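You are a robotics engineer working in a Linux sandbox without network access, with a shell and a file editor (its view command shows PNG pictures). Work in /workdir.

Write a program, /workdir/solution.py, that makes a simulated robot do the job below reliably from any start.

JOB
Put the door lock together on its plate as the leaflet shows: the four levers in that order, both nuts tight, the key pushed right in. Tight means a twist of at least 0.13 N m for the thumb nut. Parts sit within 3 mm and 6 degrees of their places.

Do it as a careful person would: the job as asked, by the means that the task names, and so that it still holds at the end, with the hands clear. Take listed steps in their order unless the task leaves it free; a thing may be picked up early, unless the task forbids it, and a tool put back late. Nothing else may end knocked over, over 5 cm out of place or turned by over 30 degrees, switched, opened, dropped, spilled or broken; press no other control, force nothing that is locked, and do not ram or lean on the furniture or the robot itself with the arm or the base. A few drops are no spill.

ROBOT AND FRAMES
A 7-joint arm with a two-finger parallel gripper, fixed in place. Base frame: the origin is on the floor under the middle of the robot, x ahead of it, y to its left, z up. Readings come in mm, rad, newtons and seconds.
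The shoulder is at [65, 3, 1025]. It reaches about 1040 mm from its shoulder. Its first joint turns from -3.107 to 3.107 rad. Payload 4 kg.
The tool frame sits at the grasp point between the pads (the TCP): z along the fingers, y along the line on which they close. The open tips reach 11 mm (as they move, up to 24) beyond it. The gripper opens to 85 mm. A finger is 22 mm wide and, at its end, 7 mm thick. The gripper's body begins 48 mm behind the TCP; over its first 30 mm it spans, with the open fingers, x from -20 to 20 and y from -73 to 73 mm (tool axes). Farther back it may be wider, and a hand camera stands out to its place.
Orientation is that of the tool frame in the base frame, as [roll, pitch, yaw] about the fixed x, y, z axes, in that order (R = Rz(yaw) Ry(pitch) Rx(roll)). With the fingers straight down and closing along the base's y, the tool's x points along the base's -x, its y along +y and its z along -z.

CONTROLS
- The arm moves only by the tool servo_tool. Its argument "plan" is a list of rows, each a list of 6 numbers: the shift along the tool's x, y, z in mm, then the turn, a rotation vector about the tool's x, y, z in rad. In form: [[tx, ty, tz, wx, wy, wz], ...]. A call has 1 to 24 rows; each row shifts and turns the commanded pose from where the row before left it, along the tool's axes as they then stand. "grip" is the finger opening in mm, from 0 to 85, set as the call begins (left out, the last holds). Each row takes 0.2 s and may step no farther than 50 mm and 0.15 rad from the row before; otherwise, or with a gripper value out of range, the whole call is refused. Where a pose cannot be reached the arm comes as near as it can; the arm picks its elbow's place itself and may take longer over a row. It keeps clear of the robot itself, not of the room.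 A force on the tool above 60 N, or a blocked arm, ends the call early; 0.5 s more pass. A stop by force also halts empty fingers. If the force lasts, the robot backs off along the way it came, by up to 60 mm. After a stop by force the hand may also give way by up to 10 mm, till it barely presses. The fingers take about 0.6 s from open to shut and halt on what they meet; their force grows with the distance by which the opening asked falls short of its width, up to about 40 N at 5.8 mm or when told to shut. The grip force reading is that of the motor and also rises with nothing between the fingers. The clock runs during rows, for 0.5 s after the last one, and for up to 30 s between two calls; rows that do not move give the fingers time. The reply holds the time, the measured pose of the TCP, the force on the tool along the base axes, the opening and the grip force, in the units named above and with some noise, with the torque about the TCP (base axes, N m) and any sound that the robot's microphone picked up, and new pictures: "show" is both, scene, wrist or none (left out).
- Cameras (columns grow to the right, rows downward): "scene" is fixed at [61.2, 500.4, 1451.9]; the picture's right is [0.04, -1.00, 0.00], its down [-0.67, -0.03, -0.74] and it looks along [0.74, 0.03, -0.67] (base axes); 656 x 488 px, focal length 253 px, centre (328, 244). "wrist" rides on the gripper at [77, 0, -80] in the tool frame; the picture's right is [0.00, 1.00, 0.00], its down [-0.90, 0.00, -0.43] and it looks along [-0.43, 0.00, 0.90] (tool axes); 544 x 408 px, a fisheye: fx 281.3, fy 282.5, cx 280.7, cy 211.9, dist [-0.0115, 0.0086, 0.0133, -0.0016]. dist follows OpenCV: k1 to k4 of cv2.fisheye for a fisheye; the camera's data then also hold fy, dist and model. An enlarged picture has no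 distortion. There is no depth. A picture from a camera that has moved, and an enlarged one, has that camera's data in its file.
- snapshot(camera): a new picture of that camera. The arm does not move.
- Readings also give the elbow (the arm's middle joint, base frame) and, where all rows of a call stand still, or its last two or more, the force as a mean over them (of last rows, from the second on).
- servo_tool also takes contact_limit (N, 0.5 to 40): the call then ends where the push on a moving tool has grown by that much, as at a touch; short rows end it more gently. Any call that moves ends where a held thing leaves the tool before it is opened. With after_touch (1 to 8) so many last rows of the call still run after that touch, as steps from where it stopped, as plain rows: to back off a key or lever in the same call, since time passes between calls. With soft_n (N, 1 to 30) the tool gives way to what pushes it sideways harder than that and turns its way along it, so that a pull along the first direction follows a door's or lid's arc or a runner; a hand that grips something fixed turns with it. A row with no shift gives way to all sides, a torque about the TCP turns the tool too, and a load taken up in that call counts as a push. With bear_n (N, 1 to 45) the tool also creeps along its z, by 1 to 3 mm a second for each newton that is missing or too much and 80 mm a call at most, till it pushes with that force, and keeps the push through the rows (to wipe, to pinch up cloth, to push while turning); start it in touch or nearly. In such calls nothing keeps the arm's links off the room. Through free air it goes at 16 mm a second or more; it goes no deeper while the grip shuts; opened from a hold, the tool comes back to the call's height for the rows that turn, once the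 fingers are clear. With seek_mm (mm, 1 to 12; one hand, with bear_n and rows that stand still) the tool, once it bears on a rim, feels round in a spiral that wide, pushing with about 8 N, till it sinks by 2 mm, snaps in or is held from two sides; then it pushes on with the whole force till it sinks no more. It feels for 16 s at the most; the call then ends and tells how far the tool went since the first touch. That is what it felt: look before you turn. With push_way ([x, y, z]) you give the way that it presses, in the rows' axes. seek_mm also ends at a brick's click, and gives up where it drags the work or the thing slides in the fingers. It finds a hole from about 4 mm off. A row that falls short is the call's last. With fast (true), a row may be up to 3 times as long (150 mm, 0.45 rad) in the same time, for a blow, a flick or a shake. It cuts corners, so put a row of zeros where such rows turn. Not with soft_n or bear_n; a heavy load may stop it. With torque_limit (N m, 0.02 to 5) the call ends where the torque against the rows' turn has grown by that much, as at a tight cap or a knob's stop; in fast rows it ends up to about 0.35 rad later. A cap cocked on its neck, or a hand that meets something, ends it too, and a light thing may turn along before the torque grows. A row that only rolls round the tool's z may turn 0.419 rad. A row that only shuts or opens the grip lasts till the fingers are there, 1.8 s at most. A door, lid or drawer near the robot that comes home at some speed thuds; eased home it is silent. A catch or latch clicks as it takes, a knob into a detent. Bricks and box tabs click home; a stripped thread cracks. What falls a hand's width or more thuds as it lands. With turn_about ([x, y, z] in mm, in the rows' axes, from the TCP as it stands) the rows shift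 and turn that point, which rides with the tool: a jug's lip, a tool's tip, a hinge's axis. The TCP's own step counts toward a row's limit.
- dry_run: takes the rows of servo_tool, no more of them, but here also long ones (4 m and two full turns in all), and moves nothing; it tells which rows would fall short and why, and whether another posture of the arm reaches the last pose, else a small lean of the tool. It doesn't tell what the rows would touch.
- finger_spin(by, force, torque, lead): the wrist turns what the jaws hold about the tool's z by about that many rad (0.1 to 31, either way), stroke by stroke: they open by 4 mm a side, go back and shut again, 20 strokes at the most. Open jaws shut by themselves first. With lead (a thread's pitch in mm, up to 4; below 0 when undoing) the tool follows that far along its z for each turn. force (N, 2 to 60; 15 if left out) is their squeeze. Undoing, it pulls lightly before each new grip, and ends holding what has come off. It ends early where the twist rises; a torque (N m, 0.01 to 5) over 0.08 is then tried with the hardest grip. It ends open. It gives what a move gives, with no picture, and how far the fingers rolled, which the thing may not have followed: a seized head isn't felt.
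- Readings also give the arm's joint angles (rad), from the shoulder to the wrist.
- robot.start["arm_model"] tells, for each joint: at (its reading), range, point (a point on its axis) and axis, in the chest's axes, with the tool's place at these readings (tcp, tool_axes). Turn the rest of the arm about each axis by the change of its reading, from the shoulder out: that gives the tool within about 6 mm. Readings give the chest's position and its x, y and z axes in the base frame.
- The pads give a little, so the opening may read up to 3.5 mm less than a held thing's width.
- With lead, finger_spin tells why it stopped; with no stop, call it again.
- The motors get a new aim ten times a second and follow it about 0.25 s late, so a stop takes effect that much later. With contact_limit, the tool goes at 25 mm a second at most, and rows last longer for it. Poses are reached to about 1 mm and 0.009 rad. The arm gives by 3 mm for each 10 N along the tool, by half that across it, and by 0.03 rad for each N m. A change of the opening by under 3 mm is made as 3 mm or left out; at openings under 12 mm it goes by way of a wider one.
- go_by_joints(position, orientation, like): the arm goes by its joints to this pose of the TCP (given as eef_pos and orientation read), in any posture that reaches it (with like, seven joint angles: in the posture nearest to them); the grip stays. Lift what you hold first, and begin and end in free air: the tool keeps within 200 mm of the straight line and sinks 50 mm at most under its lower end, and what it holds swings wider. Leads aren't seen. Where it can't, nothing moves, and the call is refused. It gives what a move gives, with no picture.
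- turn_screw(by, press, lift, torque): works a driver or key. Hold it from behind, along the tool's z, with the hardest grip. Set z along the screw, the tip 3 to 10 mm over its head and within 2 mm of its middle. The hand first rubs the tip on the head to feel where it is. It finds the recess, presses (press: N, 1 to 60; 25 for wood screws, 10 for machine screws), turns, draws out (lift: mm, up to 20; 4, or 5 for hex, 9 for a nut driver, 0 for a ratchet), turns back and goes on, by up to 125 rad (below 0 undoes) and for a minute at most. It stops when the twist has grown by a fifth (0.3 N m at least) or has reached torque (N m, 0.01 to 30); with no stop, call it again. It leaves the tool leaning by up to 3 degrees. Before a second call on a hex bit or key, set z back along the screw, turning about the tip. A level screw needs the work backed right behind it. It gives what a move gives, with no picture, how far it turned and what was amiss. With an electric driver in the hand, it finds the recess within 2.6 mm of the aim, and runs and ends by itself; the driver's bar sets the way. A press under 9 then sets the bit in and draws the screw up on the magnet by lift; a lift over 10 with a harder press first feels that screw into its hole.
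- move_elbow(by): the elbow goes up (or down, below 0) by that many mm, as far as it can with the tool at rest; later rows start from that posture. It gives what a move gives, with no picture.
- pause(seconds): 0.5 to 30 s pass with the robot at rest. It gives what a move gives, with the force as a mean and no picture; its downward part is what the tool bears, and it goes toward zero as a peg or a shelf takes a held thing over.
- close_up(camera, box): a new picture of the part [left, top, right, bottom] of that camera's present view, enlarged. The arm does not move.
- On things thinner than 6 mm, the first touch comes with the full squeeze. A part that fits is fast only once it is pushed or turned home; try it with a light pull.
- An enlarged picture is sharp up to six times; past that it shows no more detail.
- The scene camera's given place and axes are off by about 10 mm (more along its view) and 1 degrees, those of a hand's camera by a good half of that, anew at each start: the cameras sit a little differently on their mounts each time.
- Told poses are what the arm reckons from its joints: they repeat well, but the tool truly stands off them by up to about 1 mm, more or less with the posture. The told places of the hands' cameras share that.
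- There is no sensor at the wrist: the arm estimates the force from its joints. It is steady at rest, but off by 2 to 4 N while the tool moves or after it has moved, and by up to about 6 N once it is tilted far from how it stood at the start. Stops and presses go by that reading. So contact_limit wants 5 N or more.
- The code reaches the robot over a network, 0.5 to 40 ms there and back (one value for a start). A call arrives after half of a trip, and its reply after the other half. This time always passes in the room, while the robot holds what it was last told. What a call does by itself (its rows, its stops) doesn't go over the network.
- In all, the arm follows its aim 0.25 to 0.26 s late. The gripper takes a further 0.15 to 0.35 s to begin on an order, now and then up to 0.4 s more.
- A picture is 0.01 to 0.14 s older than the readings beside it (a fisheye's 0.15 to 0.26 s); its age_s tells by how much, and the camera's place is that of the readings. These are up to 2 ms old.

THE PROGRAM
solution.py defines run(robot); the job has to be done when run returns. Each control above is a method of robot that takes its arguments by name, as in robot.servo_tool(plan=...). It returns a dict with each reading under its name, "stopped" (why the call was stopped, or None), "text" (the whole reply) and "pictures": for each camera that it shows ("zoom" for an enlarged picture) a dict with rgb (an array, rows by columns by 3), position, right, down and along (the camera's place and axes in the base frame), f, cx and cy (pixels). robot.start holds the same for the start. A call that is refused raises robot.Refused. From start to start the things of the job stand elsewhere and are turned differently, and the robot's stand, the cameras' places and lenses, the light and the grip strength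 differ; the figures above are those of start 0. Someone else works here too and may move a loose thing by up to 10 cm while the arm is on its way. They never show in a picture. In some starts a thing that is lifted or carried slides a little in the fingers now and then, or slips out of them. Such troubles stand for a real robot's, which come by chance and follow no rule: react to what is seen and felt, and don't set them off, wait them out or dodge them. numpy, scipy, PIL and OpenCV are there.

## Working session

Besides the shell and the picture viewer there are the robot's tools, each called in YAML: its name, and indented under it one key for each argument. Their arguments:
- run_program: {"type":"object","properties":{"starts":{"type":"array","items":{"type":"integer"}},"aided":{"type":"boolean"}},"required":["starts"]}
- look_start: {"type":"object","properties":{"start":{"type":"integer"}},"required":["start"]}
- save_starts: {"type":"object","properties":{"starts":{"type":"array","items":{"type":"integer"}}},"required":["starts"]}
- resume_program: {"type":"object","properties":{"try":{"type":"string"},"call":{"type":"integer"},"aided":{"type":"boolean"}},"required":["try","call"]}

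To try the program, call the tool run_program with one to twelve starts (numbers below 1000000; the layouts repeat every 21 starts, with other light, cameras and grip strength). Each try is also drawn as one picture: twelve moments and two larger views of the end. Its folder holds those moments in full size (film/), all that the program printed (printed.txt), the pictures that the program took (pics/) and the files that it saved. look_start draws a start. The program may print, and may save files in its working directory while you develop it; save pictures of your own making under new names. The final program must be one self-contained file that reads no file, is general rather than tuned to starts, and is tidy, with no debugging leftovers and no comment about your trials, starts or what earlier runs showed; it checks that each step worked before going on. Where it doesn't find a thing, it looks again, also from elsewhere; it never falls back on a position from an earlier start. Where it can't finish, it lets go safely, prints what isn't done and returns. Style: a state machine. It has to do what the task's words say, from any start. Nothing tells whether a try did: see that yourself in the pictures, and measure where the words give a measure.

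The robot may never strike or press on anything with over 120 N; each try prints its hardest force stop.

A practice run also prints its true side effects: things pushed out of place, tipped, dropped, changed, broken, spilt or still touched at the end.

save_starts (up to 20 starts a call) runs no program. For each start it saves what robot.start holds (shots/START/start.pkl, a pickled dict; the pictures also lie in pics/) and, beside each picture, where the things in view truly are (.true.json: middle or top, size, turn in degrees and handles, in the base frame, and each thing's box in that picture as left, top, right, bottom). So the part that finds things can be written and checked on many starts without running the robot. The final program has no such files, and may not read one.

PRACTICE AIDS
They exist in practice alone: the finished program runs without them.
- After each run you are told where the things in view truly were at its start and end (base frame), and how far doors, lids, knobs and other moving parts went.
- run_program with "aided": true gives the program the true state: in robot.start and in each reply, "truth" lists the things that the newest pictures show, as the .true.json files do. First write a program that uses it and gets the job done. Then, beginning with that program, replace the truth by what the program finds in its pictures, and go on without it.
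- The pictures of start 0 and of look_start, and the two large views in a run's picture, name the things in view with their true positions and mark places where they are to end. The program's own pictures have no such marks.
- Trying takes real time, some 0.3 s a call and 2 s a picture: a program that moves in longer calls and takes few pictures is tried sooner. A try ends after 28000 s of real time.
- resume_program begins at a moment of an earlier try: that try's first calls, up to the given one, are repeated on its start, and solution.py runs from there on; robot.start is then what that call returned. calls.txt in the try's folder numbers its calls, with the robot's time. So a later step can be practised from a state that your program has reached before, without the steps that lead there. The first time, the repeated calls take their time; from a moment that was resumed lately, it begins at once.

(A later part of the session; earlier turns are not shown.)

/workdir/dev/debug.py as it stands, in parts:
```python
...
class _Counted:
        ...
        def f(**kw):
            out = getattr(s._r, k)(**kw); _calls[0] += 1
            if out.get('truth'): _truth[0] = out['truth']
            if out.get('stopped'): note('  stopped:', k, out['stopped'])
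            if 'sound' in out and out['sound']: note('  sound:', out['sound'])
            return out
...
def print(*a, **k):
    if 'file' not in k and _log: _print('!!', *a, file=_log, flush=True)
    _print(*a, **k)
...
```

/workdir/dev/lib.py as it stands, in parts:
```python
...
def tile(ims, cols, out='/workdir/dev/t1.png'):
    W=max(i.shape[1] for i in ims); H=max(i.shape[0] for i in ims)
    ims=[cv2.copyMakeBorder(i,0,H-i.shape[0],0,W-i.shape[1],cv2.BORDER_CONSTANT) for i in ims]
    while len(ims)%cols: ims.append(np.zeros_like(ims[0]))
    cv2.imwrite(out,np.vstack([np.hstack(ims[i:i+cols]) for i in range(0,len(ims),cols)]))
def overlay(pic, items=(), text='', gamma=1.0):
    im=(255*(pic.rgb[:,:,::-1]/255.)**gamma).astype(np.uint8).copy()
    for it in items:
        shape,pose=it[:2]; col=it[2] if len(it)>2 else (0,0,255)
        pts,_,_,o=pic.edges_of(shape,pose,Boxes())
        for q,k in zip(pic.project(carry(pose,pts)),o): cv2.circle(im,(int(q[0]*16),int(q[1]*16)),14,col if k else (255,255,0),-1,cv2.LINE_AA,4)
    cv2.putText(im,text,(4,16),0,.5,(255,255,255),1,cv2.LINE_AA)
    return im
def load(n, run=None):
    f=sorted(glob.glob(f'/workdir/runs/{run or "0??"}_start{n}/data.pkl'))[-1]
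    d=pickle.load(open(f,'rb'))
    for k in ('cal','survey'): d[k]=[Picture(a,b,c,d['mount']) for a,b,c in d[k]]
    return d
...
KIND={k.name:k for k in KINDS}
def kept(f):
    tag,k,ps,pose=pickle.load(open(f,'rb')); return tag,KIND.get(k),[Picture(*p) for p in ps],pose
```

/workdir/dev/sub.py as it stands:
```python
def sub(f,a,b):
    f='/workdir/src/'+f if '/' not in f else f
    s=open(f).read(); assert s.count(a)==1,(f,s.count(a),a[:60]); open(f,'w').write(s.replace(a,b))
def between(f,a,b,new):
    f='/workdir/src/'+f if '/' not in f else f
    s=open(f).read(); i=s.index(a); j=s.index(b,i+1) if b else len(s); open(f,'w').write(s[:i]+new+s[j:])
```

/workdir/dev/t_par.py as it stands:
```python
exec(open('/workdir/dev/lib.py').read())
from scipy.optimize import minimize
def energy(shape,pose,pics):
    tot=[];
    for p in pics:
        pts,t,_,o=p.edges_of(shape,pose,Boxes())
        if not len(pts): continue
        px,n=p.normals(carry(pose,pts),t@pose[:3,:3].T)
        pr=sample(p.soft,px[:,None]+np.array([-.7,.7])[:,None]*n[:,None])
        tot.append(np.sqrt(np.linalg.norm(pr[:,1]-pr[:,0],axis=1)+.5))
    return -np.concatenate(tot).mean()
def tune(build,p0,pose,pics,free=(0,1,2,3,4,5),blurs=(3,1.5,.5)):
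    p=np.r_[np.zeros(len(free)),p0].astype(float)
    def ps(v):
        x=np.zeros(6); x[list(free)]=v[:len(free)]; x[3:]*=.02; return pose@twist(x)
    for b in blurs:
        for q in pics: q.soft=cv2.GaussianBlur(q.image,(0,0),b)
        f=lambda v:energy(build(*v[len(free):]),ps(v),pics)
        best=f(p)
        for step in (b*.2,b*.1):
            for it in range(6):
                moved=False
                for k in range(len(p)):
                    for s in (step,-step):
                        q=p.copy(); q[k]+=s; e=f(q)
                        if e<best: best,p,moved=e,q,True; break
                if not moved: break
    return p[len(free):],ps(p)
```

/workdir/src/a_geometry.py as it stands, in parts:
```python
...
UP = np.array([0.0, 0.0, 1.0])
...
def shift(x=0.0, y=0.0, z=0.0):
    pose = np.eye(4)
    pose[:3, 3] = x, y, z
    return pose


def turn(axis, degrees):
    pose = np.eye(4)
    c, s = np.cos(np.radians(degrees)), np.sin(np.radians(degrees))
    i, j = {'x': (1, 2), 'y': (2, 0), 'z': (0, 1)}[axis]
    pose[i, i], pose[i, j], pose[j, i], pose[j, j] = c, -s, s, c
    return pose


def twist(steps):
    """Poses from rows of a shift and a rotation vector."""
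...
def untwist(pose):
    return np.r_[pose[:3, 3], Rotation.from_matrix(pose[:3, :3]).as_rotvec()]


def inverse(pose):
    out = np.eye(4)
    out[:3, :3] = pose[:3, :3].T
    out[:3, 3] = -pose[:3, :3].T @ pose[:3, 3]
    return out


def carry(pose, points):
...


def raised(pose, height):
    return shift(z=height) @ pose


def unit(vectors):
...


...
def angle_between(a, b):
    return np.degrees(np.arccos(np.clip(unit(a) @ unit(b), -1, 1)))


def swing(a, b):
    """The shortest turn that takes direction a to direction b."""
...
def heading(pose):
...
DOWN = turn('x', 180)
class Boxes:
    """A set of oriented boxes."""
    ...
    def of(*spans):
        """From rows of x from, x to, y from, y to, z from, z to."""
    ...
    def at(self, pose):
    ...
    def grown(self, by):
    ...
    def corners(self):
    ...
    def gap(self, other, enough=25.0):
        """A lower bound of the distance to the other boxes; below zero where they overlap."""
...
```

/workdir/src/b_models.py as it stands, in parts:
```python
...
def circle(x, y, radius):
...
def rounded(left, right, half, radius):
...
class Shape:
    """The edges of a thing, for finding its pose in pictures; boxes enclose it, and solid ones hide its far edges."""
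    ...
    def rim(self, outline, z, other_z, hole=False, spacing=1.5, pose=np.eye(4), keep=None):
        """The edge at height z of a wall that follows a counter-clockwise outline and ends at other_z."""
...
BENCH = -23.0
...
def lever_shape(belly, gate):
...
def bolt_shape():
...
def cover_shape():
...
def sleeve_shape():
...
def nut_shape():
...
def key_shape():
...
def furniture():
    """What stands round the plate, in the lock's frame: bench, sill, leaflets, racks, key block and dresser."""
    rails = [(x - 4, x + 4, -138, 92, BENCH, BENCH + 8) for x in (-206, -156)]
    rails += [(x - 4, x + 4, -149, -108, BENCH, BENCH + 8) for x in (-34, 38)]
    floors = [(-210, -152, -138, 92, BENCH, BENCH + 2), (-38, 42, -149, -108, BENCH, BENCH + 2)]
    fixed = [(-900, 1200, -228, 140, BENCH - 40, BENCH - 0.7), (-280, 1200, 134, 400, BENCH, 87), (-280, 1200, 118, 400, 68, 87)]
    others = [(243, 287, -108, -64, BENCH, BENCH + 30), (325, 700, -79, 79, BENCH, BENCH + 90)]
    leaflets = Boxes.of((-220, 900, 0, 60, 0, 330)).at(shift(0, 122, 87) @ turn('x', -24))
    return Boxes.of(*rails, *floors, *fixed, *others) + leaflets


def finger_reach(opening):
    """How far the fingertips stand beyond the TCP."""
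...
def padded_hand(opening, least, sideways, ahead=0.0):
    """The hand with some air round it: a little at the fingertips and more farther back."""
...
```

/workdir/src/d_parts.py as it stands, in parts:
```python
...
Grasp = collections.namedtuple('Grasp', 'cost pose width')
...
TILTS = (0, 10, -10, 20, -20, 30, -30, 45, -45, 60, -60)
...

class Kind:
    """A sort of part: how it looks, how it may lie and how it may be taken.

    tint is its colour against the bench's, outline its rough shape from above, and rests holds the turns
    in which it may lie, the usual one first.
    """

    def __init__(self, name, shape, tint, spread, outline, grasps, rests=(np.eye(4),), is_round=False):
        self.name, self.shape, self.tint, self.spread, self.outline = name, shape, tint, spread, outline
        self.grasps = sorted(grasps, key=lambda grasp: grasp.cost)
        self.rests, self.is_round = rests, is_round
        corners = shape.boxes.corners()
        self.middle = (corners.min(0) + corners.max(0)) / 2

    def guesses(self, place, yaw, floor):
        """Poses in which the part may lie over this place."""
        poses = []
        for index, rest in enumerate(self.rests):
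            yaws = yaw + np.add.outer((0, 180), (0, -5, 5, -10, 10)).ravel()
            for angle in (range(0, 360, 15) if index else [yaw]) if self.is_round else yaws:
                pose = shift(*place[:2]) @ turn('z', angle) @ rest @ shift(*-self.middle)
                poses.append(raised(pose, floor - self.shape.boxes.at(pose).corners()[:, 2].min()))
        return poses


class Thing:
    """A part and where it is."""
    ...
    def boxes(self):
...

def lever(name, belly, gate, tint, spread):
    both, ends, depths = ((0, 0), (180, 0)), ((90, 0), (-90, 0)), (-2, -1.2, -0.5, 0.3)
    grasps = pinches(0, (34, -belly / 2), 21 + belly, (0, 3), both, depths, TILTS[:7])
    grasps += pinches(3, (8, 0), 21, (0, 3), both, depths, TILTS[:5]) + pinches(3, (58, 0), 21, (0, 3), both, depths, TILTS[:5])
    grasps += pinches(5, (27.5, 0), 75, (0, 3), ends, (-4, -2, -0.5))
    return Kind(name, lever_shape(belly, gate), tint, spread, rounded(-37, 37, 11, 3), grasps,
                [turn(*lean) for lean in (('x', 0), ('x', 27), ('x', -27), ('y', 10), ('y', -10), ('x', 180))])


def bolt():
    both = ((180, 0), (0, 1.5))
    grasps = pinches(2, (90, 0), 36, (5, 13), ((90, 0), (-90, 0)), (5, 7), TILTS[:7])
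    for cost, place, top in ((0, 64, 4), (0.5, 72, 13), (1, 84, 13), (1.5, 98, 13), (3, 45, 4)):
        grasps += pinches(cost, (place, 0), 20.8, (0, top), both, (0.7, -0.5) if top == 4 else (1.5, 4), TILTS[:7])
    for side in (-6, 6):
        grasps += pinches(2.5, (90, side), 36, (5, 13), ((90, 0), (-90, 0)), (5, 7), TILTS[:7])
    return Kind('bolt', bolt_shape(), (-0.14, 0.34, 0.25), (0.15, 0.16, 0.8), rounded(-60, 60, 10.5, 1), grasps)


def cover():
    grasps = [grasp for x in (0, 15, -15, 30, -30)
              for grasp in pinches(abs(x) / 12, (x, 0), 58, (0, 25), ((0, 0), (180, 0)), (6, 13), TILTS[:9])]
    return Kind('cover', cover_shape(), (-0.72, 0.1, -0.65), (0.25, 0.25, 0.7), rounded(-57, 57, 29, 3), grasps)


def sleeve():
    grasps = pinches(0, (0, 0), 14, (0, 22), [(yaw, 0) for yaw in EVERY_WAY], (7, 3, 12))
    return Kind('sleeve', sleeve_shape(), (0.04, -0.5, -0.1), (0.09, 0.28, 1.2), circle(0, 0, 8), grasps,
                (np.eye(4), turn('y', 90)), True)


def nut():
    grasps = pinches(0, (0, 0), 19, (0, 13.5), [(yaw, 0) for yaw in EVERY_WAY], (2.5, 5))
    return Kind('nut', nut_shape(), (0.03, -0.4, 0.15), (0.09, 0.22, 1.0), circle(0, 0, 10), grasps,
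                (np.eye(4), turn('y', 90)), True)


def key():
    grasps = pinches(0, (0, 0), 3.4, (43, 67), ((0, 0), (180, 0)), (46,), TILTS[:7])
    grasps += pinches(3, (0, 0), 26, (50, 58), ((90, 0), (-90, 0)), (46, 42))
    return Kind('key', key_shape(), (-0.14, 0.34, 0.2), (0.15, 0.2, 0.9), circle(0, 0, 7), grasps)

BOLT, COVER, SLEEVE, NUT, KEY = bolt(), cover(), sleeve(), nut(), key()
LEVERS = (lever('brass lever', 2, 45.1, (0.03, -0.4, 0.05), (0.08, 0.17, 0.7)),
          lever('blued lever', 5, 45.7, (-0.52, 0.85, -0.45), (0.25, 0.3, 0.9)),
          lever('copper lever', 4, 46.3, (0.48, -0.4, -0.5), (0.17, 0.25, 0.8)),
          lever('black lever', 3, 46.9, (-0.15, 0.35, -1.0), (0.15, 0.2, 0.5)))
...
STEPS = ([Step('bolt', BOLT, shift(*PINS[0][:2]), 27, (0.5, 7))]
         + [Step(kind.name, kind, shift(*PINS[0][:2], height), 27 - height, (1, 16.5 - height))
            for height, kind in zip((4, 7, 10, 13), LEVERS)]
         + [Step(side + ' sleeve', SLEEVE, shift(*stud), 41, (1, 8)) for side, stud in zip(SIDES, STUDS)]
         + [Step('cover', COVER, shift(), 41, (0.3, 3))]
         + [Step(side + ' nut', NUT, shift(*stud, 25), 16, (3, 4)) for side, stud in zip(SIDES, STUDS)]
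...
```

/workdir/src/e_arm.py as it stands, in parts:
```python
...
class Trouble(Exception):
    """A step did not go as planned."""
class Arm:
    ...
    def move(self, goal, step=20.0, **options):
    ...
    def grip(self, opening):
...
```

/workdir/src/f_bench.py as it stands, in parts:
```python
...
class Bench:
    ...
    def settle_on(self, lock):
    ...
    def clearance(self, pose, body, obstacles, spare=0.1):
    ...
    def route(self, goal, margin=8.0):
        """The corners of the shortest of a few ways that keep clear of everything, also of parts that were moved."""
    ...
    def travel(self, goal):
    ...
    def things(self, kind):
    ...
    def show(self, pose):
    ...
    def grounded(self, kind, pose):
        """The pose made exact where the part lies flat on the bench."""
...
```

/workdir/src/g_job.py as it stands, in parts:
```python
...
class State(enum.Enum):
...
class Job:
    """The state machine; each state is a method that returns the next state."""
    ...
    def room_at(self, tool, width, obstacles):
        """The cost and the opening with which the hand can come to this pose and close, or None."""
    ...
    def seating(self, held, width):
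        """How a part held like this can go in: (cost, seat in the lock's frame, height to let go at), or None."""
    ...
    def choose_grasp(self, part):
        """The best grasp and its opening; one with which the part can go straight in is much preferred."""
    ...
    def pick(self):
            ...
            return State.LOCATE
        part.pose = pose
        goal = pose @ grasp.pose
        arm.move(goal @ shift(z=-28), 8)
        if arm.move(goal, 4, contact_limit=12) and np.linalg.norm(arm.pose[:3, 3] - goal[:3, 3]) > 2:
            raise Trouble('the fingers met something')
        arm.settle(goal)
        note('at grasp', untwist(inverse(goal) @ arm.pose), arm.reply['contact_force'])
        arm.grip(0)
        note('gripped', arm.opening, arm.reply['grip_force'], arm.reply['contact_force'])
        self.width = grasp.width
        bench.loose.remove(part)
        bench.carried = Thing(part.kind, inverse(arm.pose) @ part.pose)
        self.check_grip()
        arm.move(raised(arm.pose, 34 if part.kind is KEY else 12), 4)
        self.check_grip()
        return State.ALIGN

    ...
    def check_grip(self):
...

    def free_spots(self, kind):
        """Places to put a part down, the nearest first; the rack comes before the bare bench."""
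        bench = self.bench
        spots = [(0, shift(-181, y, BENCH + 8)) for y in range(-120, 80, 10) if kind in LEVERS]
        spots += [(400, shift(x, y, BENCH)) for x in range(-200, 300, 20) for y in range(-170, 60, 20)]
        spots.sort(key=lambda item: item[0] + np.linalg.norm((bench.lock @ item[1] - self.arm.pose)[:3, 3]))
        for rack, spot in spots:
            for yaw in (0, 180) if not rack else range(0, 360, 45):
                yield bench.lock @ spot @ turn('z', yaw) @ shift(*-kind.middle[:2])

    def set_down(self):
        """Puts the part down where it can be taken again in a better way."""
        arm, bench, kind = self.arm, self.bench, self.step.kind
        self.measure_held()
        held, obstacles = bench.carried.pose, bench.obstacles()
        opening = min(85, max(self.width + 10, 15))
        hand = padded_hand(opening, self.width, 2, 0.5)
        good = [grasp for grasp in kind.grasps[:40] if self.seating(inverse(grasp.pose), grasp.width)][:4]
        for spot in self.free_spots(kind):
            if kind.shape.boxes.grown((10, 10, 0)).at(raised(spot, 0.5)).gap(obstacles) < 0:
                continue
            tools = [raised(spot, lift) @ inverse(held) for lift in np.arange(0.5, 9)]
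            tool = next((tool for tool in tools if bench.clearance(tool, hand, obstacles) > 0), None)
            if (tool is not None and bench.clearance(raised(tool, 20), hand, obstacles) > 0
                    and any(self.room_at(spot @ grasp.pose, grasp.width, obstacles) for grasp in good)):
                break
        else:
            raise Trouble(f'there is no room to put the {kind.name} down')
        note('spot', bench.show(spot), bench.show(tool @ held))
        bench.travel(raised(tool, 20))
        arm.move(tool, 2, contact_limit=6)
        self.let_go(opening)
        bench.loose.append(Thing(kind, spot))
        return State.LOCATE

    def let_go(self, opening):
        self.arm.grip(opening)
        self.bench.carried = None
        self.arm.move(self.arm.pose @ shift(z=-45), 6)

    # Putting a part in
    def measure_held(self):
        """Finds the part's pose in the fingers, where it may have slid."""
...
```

```bash
cd /workdir && cat > dev/t_rack.py <<'E'
exec(open('/workdir/dev/t_par.py').read())
def lockof(r): return pickle.load(open(sorted(glob.glob(f'/workdir/runs/{r}/state_*SURVEY.pkl'))[0],'rb'))['lock']
def rack(a,b,c,d,y1,h,y0=-138):
    s=Shape(Boxes.of((a,b,y0,y1,BENCH,BENCH+h),(c,d,y0,y1,BENCH,BENCH+h)))
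    for l,r in ((a,b),(c,d)): s.rim([(l,y0),(r,y0),(r,y1),(l,y1)],BENCH+h,BENCH,spacing=1,keep=lambda x,y:y>60)
    return s
ims=[]
for run in ('023_start4','016_start12','016_start18','016_start13'):
    lock=lockof(run)
    P=[p for f in sorted(glob.glob(f'/workdir/runs/{run}/keep_*.pkl')) for t,k,ps,pose in [kept(f)] if k is LEVERS[2] and t in('measure','examine') for p in ps][:7]
    for q in P: q.soft=cv2.GaussianBlur(q.image,(0,0),1.2)
    p=np.array([-210,-202,-160,-152,92,8.]); f=lambda p:energy(rack(*p),lock,P); best=f(p)
    for step in (1,.5,.2):
        for k in range(5):
            for s in (step,-step):
                while True:
                    q=p.copy(); q[k]+=s; e=f(q)
                    if e<best-1e-4: best,p=e,q
                    else: break
    print(run,len(P),p)
    ims+=[overlay(P[-1],[(rack(*p),lock)],run,.65)]
tile([cv2.resize(i,None,fx=.8,fy=.8) for i in ims],4)
E
python3 dev/t_rack.py
```

```text
023_start4 7 [-208.8 -201.2 -159.  -151.2   88.8    8. ]
016_start12 3 [-209.  -201.3 -159.  -151.2   91.3    8. ]
016_start18 4 [-209.  -201.2 -158.8 -151.    89.2    8. ]
016_start13 3 [-208.3 -200.7 -158.7 -151.    90.     8. ]
```

View /workdir/dev/t1.png

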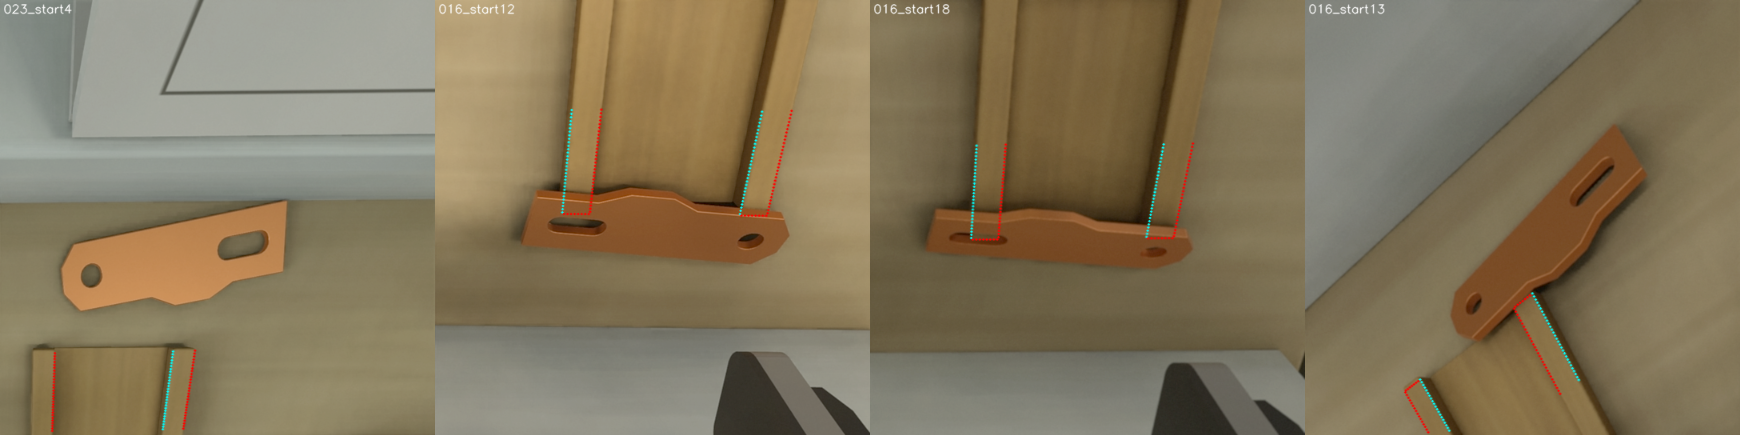

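```bash
cd /workdir && python3 - <<'E'
exec(open('dev/sub.py').read())
between('b_models.py',"    rails = [(x - 4, x + 4, -138, 92","    fixed = [",'''    rails = [(x - 4, x + 4, -139, 90, BENCH, BENCH + 8) for x in (-205, -155)]
    rails += [(x - 4, x + 4, -149, -108, BENCH, BENCH + 8) for x in (-33, 39)]
    floors = [(-209, -151, -139, 90, BENCH, BENCH + 1.5), (-37, 43, -149, -108, BENCH, BENCH + 1.5)]
''')
between('d_parts.py','TILTS = ','class Kind','''TILTS = (0, 10, -10, 20, -20, 30, -30, 40, -40, 50, -50, 60, -60)
EVERY_WAY = range(0, 360, 15)


def pinches(cost, centre, width, side, yaws, lowest, tilts=TILTS, offsets=(0,)):
    """Grasps whose pads close on a point of a part, in the part's frame; the more they cover, the less they cost.

    side holds half the length, the bottom and the top of the face that the part offers to a pad, yaws the ways
    that the tool may face with their costs, and lowest the heights that the fingertips may reach down to.
    """
    across, back = np.meshgrid(np.arange(-10.75, 11, 0.5), np.arange(0.25, 36, 0.5))
    pad = np.c_[across.ravel(), np.zeros(across.size), finger_reach(width) - back.ravel()]
    sure = (np.abs(across.ravel()) < 9) & (back.ravel() > 1)
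    grasps = []
    for tilt, (rank, low), offset in itertools.product(tilts, enumerate(lowest), offsets):
        pose = turn('y', tilt) @ DOWN
        x, _, z = carry(pose, pad).T
        level = (z + low - z.min() > side[1]) & (z + low - z.min() < side[2])
        pose[:3, 3] = offset - x[level].mean(), 0, low - z.min()
        area = (level & sure & (np.abs(x + pose[0, 3]) < side[0])).sum() / 4
        grasps += [Grasp(cost + extra + abs(tilt) / 10 + rank / 2 + abs(offset) / 6 + 50 / area,
                         shift(*centre) @ turn('z', yaw) @ pose, width) for yaw, extra in yaws if area > 3]
    return grasps


''')
between('d_parts.py','def lever(','BOLT, COVER','''def lever(name, belly, gate, tint, spread):
    both, ends, depths = ((0, 0), (180, 0)), ((90, 0), (-90, 0)), (-2, -1.2, -0.5, 0.3)
    grasps = pinches(0, (34, -belly / 2), 21 + belly, (6, 0, 3), both, depths, TILTS[:7])
    for place in (8, 58):
        grasps += pinches(3, (place, 0), 21, (8, 0, 3), both, depths, TILTS[:5])
    grasps += pinches(3, (27.5, 0), 75, (4, 0, 3), ends, (-4, -2.8, -5.5, -1.7, -7, -0.6), TILTS, (0, 2, -2, 4, -4, 6, -6))
    return Kind(name, lever_shape(belly, gate), tint, spread, rounded(-37, 37, 11, 3), grasps,
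                [turn(*lean) for lean in (('x', 0), ('x', 27), ('x', -27), ('y', 10), ('y', -10), ('x', 180))])


def bolt():
    both, ends = ((180, 0), (0, 1.5)), ((90, 0), (-90, 0))
    grasps = pinches(2, (90, 0), 36, (10, 5, 13), ends, (5, 7), TILTS[:7], (0, 6, -6))
    for cost, place, top in ((0, 64, 4), (0.5, 72, 13), (1, 84, 13), (1.5, 98, 13), (3, 45, 4)):
        grasps += pinches(cost, (place, 0), 20.8, (10, 0, top), both, (0.7, -0.5) if top == 4 else (1.5, 4), TILTS[:7])
    return Kind('bolt', bolt_shape(), (-0.14, 0.34, 0.25), (0.15, 0.16, 0.8), rounded(-60, 60, 10.5, 1), grasps)


def cover():
    grasps = [grasp for x in (0, 15, -15, 30, -30)
              for grasp in pinches(abs(x) / 12, (x, 0), 58, (20, 0, 25), ((0, 0), (180, 0)), (6, 13), TILTS[:11])]
    return Kind('cover', cover_shape(), (-0.72, 0.1, -0.65), (0.25, 0.25, 0.7), rounded(-57, 57, 29, 3), grasps)


def sleeve():
    grasps = pinches(0, (0, 0), 14, (3, 0, 22), [(yaw, 0) for yaw in EVERY_WAY], (7, 3, 12))
    return Kind('sleeve', sleeve_shape(), (0.04, -0.5, -0.1), (0.09, 0.28, 1.2), circle(0, 0, 8), grasps,
                (np.eye(4), turn('y', 90)), True)


def nut():
    grasps = pinches(0, (0, 0), 19, (3, 0, 13.5), [(yaw, 0) for yaw in EVERY_WAY], (2.5, 5))
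    return Kind('nut', nut_shape(), (0.03, -0.4, 0.15), (0.09, 0.22, 1.0), circle(0, 0, 10), grasps,
                (np.eye(4), turn('y', 90)), True)


def key():
    grasps = pinches(0, (0, 0), 3.4, (10, 43, 67), ((0, 0), (180, 0)), (46,), TILTS[:7])
    grasps += pinches(3, (0, 0), 26, (2, 50, 58), ((90, 0), (-90, 0)), (46, 42))
    return Kind('key', key_shape(), (-0.14, 0.34, 0.2), (0.15, 0.2, 0.9), circle(0, 0, 7), grasps)


''')
sub('g_job.py',"        arm.grip(0)\n","        arm.grip(grasp.width - 9 if grasp.width > 22 else 0)\n")
between('g_job.py','    def free_spots','    def let_go','''    def free_spots(self, kind):
        """Poses to put a part down in, the nearest first; for a lever the rack comes before the bare bench."""
        bench, obstacles = self.bench, self.bench.obstacles()
        racks = [shift(-180, y, BENCH + 8) for y in range(-110, 40, 10) if kind in LEVERS]
        places = [shift(x, y, BENCH) for x in range(-120, 300, 20) for y in range(-160, 40, 20)]
        for spots, yaws in ((racks, (0, 180)), (places, range(0, 360, 45))):
            spots.sort(key=lambda spot: np.linalg.norm((bench.lock @ spot - self.arm.pose)[:3, 3]))
            poses = [bench.lock @ spot @ turn('z', yaw) @ shift(*-kind.middle[:2]) for spot in spots for yaw in yaws]
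            yield [pose for pose in poses if kind.shape.boxes.grown((12, 12, 0)).at(raised(pose, 0.5)).gap(obstacles) > 0]

    def drop_pose(self, spot, lean, hand, obstacles):
        """The tool's pose that holds the part just over the spot, leaning by at most so much toward an upright tool."""
        carried = self.bench.carried
        middle = shift(*carry(spot, carried.kind.middle))
        righting = untwist(swing((spot @ inverse(carried.pose))[:3, 2], -UP))
        pose = middle @ twist(unit(righting) * min(np.radians(lean), np.linalg.norm(righting))) @ inverse(middle) @ spot
        tool = raised(pose @ inverse(carried.pose), spot[2, 3] - carried.kind.shape.boxes.at(pose).corners()[:, 2].min())
        if self.bench.clearance(raised(tool, 20), hand, obstacles) > 0:
            for lift in np.arange(0.5, 6):
                if self.bench.clearance(raised(tool, lift), hand, obstacles) > 0:
                    return raised(tool, lift)
        return None

    def set_down(self):
        """Puts the part down where it can be taken again in a better way."""
        arm, bench, kind = self.arm, self.bench, self.step.kind
        with contextlib.suppress(Trouble):
            self.measure_held()
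        self.check_grip()
        opening = min(85, max(self.width + 10, 15))
        hand, obstacles = padded_hand(opening, self.width, 2, 0.5), bench.obstacles()
        good = list(itertools.islice((grasp for grasp in kind.grasps if self.seating(inverse(grasp.pose), grasp.width)), 6))
        for spots in self.free_spots(kind):
            for lean, spot in itertools.product((0, 15, 30, 45) if kind in LEVERS else (0, 8), spots):
                tool = self.drop_pose(spot, lean, hand, obstacles)
                if tool is not None and any(self.room_at(spot @ grasp.pose, grasp.width, obstacles) for grasp in good):
                    note('spot', bench.show(spot), lean, bench.show(tool @ bench.carried.pose))
                    bench.travel(raised(tool, 20))
                    arm.move(tool, 2, contact_limit=6)
                    self.let_go(opening)
                    bench.loose.append(Thing(kind, spot))
                    return State.LOCATE
        raise Trouble(f'there is no room to put the {kind.name} down')

''')
E
cat > dev/plan.py <<'E'
exec(open('/workdir/dev/lib.py').read())
import time
class FakeR:
    class Refused(Exception): pass
def job_from(run, pat='*SURVEY', which=0):
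    n=run.split('start')[1]
    r=FakeR(); r.start=pickle.load(open(sorted(glob.glob(f'/workdir/runs/*_start{n}/state_000*.pkl'))[-1],'rb'))['start']
    job=Job(r); d=pickle.load(open(sorted(glob.glob(f'/workdir/runs/{run}/state_{pat}.pkl'))[which],'rb'))
    b=job.bench; job.arm.mount=d['mount']; b.settle_on(d['lock']); job.arm.pose=d['pose']; job.arm.opening=d['opening']
    b.loose=[Thing(KIND[k],p) for k,p in d['loose']]; b.built=[Thing(KIND[k],p) for k,p in d['built']]
    b.carried=d['carried'] and Thing(KIND[d['carried'][0]],d['carried'][1])
    vars(job).update({k:v for k,v in d['rest'].items() if k!='setbacks'}); job.part=None if d['part'] is None else b.loose[d['part']]
    return job
def dry(job,i):
    b=job.bench; b.built=[Thing(s.kind,b.lock@s.seat) for s in STEPS[:i]]; k=STEPS[i].kind
    if not b.things(k): return f'{k.name}: not seen'
    part=job.part=b.things(k)[0]; part.pose=b.grounded(k,part.pose); t=time.time()
    cost,g,op=job.choose_grasp(part)
    out=f'{k.name} {b.show(part.pose)} '
    if g is None: b.loose.remove(part); return out+'NO GRASP'
    s=job.seating(inverse(g.pose),g.width); b.loose.remove(part)
    low=carry(g.pose,np.array([[11,0,finger_reach(g.width)],[-11,0,finger_reach(g.width)]])); low=low[low[:,2].argmin()]
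    out+=f'cost {cost:.1f} w{g.width:.0f}/{op:.0f} tilt {angle_between(g.pose[:3,2],-UP):.0f} corner {low.round(1)} lean {angle_between((part.pose@g.pose)[:3,2],-UP):.0f} '
    if s: return out+f'lift {s[2]:.1f} ({time.time()-t:.1f}s)'
    b.carried=Thing(k,inverse(g.pose)); job.width=g.width; job.arm.pose=raised(part.pose@g.pose,12); job.arm.opening=g.width
    job.measure_held=lambda:None; job.arm.move=lambda *a,**k:None; job.let_go=lambda o:None; rec=[]
    b.travel=lambda goal:b.route(goal)
    global note; old=note; note=lambda *a:rec.append(a)
    try: job.set_down(); out+=f'SET {rec[0][1][[0,1,5]]} lean {rec[0][2]}'; b.loose.pop()
    except Trouble as e: out+='SETDOWN FAILS '+str(e)
    note=old; b.carried=None
    return out+f' ({time.time()-t:.1f}s)'
if __name__=='__main__':
  for run in sys.argv[2:]:
    job=job_from(run,'*LOCATE'); print(run)
    for i in range(len(STEPS)):
        if str(i) in sys.argv[1].split(','): print('  ',dry(job,i))
        else:
            th=job.bench.things(STEPS[i].kind)
            if th: job.bench.loose.remove(th[0])
E
python3 dev/plan.py 2,3 016_start12 016_start13 016_start17 016_start18 022_start{0,1,2,4,5,6}
```

```text
016_start12
   blued lever [-211.5 -111.8  -18.7   -0.3    0.1   -3.1] cost 2.3 w26/38 tilt 0 corner [45.  -2.5 -2.2] lean 0 lift 3.1 (0.0s)
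   copper lever [-197.5   96.1  -16.   -24.1   -0.4   -5. ] cost 20.3 w75/83 tilt 50 corner [27.5  1.  -4.4] lean 26 SET [-152.5  -92.   180. ] lean 15 (0.4s)
016_start13
   blued lever [-164.7 -121.9  -19.2    0.6    1.1    5.3] cost 2.3 w26/38 tilt 0 corner [45.  -2.5 -2.2] lean 1 lift 3.1 (0.0s)
   copper lever [-170.7   95.4  -17.   -26.6   -0.9    5.8] NO GRASP
016_start17
   blued lever [-207.2 -146.3  -20.3   23.8   -1.1    7.8] cost 15.3 w75/85 tilt 20 corner [27.5  7.1 -4.3] lean 4 SET [-207.5 -107.5    0. ] lean 0 (0.4s)
   copper lever [-233.    77.7  -19.3    1.2    0.6    0.7] NO GRASP
016_start18
   blued lever [-212.1 -114.7  -18.9    0.2    0.2   -0.2] cost 2.3 w26/38 tilt 0 corner [45.  -2.5 -2.2] lean 0 lift 3.1 (0.0s)
   copper lever [-203.9   89.5  -16.5  -23.9   -0.9   -6. ] cost 19.3 w75/85 tilt 50 corner [27.5  1.  -4.4] lean 26 SET [-152.5  -52.   180. ] lean 15 (0.4s)
022_start0
   blued lever [-212.7 -130.3  -15.4    0.2   -0.3   -4.6] cost 2.3 w26/38 tilt 0 corner [45.  -2.5 -2.2] lean 0 lift 3.1 (0.0s)
   copper lever [-187.1   88.   -18.5    0.4   -9.5   -4.4] NO GRASP
022_start1
   blued lever [-211.4 -115.7  -19.8    2.8    0.5   -0.2] cost 3.9 w26/38 tilt 0 corner [45.  -2.5  0.1] lean 3 lift 1.0 (0.0s)
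   copper lever [-159.2   90.2  -15.8   -3.4    8.   -24.9] NO GRASP
022_start2
   blued lever [-195.8 -139.   -16.7   23.5    3.3   -7.9] cost 29.7 w75/85 tilt 20 corner [27.5  7.3 -0.9] lean 5 SET [-152.5 -112.5  180. ] lean 0 (0.6s)
   copper lever [-202.9   83.9  -17.1    1.     0.6   -6. ] cost 15.3 w75/85 tilt 20 corner [27.5 -3.3 -0.9] lean 21 lift 5.2 (0.3s)
022_start4
   blued lever [-165.1 -100.9  -13.8   -0.6    9.1   -6. ] cost 2.7 w26/38 tilt 0 corner [45.  -2.5 -1.4] lean 9 lift 2.4 (0.0s)
   copper lever [-220.    94.1  -16.6  -29.1   -4.7   -7.9] cost 24.2 w75/83 tilt 60 corner [27.5 -1.2 -3.1] lean 31 SET [-152.5  -92.   180. ] lean 30 (0.3s)
022_start5
   blued lever [-155.8 -146.9  -16.3   15.8    3.6   -3.9] cost 11.9 w21/26 tilt 10 corner [ 0.8  0.  -0.8] lean 17 lift 2.4 (0.2s)
   copper lever [-205.    77.4  -16.8    1.4    1.3   -5.6] cost 15.3 w75/85 tilt 20 corner [27.5 -3.3 -0.9] lean 21 lift 5.2 (0.4s)
022_start6
   blued lever [-177.4 -149.4  -21.1    3.    -0.3  -31. ] cost 3.1 w26/38 tilt 0 corner [45.  -2.5 -0.8] lean 3 lift 1.7 (0.0s)
   copper lever [-211.8   93.7  -15.3  -28.8   -2.2   -1.1] cost 20.6 w75/85 tilt 60 corner [27.5  3.4 -4.3] lean 31 SET [-207.5   32.     0. ] lean 30 (0.3s)
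```

```bash
cd /workdir && python3 - <<'E'
exec(open('dev/sub.py').read())
between('d_parts.py',"    grasps = pinches(0, (34, -belly","    grasps += pinches(3, (27.5",'''    grasps = []
    for cost, place in ((0, 34), (1, 29), (1, 39), (2, 24), (2, 44), (3, 8), (4, 3), (3, 59), (4, 62)):
        bulge = belly * (20 < place < 48)
        grasps += pinches(cost, (place, -bulge / 2), 21 + bulge, (8, 0, 3), both, depths, TILTS[:7])
''')
sub('dev/plan.py',"    job=job_from(run,'*LOCATE'); print(run)\n","""    job=job_from(run,'*LOCATE'); print(run)
    T=[t for f in glob.glob(f'/workdir/shots/{run.split("start")[1]}/pics/*.true.json') for t in json.load(open(f))['things']]
    for th in job.bench.loose:
        c=[t for t in T if t['name'].endswith(th.kind.name) and np.linalg.norm(th.middle-t['centre'])<10]
        if c and th.kind is not KEY:
            lo=th.boxes.corners()[:,2]; th.pose=raised(th.pose,np.mean(c[0]['foot_top_z'])+.2-(lo.min()+lo.max())/2)
            if c[0]['tilt']==0: th.pose=shift(*th.middle[:2],c[0]['foot_top_z'][0]+.3+th.kind.middle[2])@turn('z',heading(th.pose))@shift(*-th.kind.middle)
""")
E
python3 dev/plan.py 2,3 016_start12 016_start13 016_start17 016_start18 022_start{0,1,2,4,5,6} | grep -v "w26/38 tilt 0"
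```

```text
016_start12
   copper lever [-197.5   96.1  -18.1  -24.1   -0.4   -5. ] cost 20.3 w75/83 tilt 50 corner [27.5  1.  -4.4] lean 26 SET [-152.5 -102.   180. ] lean 15 (0.3s)
016_start13
   copper lever [-170.7   95.4  -18.5  -26.6   -0.9    5.8] NO GRASP
016_start17
   blued lever [-207.2 -146.3  -17.7   23.8   -1.1    7.8] cost 15.3 w75/85 tilt 20 corner [27.5  7.1 -4.3] lean 4 SET [-207.5 -107.5    0. ] lean 0 (0.5s)
   copper lever [-233.    77.7  -19.3    1.2    0.6    0.7] NO GRASP
016_start18
   copper lever [-203.9   89.5  -17.3  -23.9   -0.9   -6. ] cost 19.3 w75/85 tilt 50 corner [27.5  1.  -4.4] lean 26 SET [-152.5 -102.   180. ] lean 15 (0.4s)
022_start0
   copper lever [-187.1   88.   -19.9    0.4   -9.5   -4.4] NO GRASP
022_start1
   copper lever [-159.2   90.2  -13.    -3.4    8.   -24.9] NO GRASP
022_start2
   blued lever [-195.8 -139.   -15.4   23.5    3.3   -7.9] cost 16.8 w21/26 tilt 10 corner [-2.5  0.   0. ] lean 24 lift 1.0 (0.5s)
   copper lever [-202.9   83.8  -15.     0.     0.    -6. ] cost 15.3 w75/85 tilt 20 corner [27.5 -3.3 -0.9] lean 20 lift 5.2 (0.4s)
022_start4
   copper lever [-220.    94.1  -17.1  -29.1   -4.7   -7.9] cost 26.2 w75/80 tilt 60 corner [27.5 -1.2 -3.1] lean 31 SET [-152.5  -92.   180. ] lean 30 (0.3s)
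022_start5
   blued lever [-155.8 -146.9  -16.4   15.8    3.6   -3.9] cost 10.9 w21/29 tilt 10 corner [-4.2  0.  -0.8] lean 17 lift 2.4 (0.3s)
   copper lever [-205.    77.4  -14.8    0.     0.    -5.6] cost 12.8 w75/85 tilt 10 corner [ 27.5 -15.2  -2. ] lean 10 lift 5.2 (0.6s)
022_start6
   blued lever [-177.4 -149.4  -22.5    3.    -0.3  -31. ] cost 6.4 w26/31 tilt 0 corner [45.  -2.5  0.1] lean 3 lift 1.0 (0.2s)
   copper lever [-211.8   93.7  -19.4  -28.8   -2.2   -1.1] cost 24.2 w75/83 tilt 60 corner [27.5 -1.2 -3.1] lean 31 SET [-207.5   32.     0. ] lean 30 (0.3s)
```

```bash
cd /workdir && python3 - <<'E'
exec(open('dev/sub.py').read())
sub('d_parts.py',"50, -50, 60, -60)","50, -50, 60, -60, 70, -70, 80, -80)")
sub('d_parts.py',"def pinches(cost, centre, width, side, yaws, lowest, tilts=TILTS,","def pinches(cost, centre, width, side, yaws, lowest, tilts=TILTS[:13],")
sub('d_parts.py',"        area = (level & sure & (np.abs(x + pose[0, 3]) < side[0])).sum() / 4\n","        area = (level & sure & (np.abs(x + pose[0, 3]) < side[0])).sum() / 4\n")
E
cat > dev/t_len.py <<'E'
__name__='x'
exec(open('/workdir/dev/plan.py').read())
job=job_from('022_start4','*LOCATE'); b=job.bench; k=LEVERS[2]; b.loose=[]
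ob=b.obstacles()
for name,(x,y,r,p,w) in dict(s13=(-170.7,95.4,-26.6,-.9,5.8),s12=(-197.5,96.1,-24.1,-.4,-5),s4=(-220.3,93.9,-28.8,-4.3,-7.7),s6=(-211.8,93.7,-28.8,-2.2,-1.1),s18=(-203.9,89.5,-35,-.9,-6)).items():
    pose=b.lock@shift(x,y,0)@turn('z',w)@turn('y',p)@turn('x',r); pose=raised(pose,b.lock[2,3]+BENCH-k.shape.boxes.at(pose).corners()[:,2].min())
    print(name,b.show(pose))
    n=0; best={}
    for g in k.grasps:
        if g.width<70 or g.pose[1,2]<0: continue
        tilt=round(angle_between(g.pose[:3,2],-UP)); 
        if tilt<40: continue
        room=job.room_at(pose@g.pose,g.width,ob)
        if room and (tilt not in best or g.cost+room[0]<best[tilt][0]):
            low=carry(g.pose,np.array([[11,0,finger_reach(g.width)],[-11,0,finger_reach(g.width)]])); low=low[low[:,2].argmin()]
            best[tilt]=(round(g.cost+room[0],1),room,low[1:].round(1).tolist(),g.pose[2,0]>0)
    for t in sorted(best): print('   ',t,best[t])
E
python3 dev/t_len.py
```

```text
s13 [-170.7   95.4  -18.2  -26.6   -0.9    5.8]
s12 [-197.5   96.1  -18.7  -24.1   -0.4   -5. ]
    50 (np.float64(12.8), (1, 83), [0.8, -3.2], np.False_)
    60 (np.float64(20.5), (1, 83), [4.2, -2.0], np.False_)
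s4 [-220.3   93.9  -17.6  -28.8   -4.3   -7.7]
    60 (np.float64(19.1), (1, 83), [-1.8, -2.0], np.False_)
s6 [-211.8   93.7  -17.8  -28.8   -2.2   -1.1]
    50 (np.float64(22.0), (0, 85), [-5.2, -3.2], np.False_)
    60 (np.float64(13.0), (0, 85), [0.8, -3.1], np.False_)
s18 [-203.9   89.5  -16.9  -35.    -0.9   -6. ]
    60 (np.float64(11.7), (0, 85), [1.4, -4.3], np.False_)
    70 (np.float64(13.4), (0, 85), [3.7, -3.1], np.False_)
```

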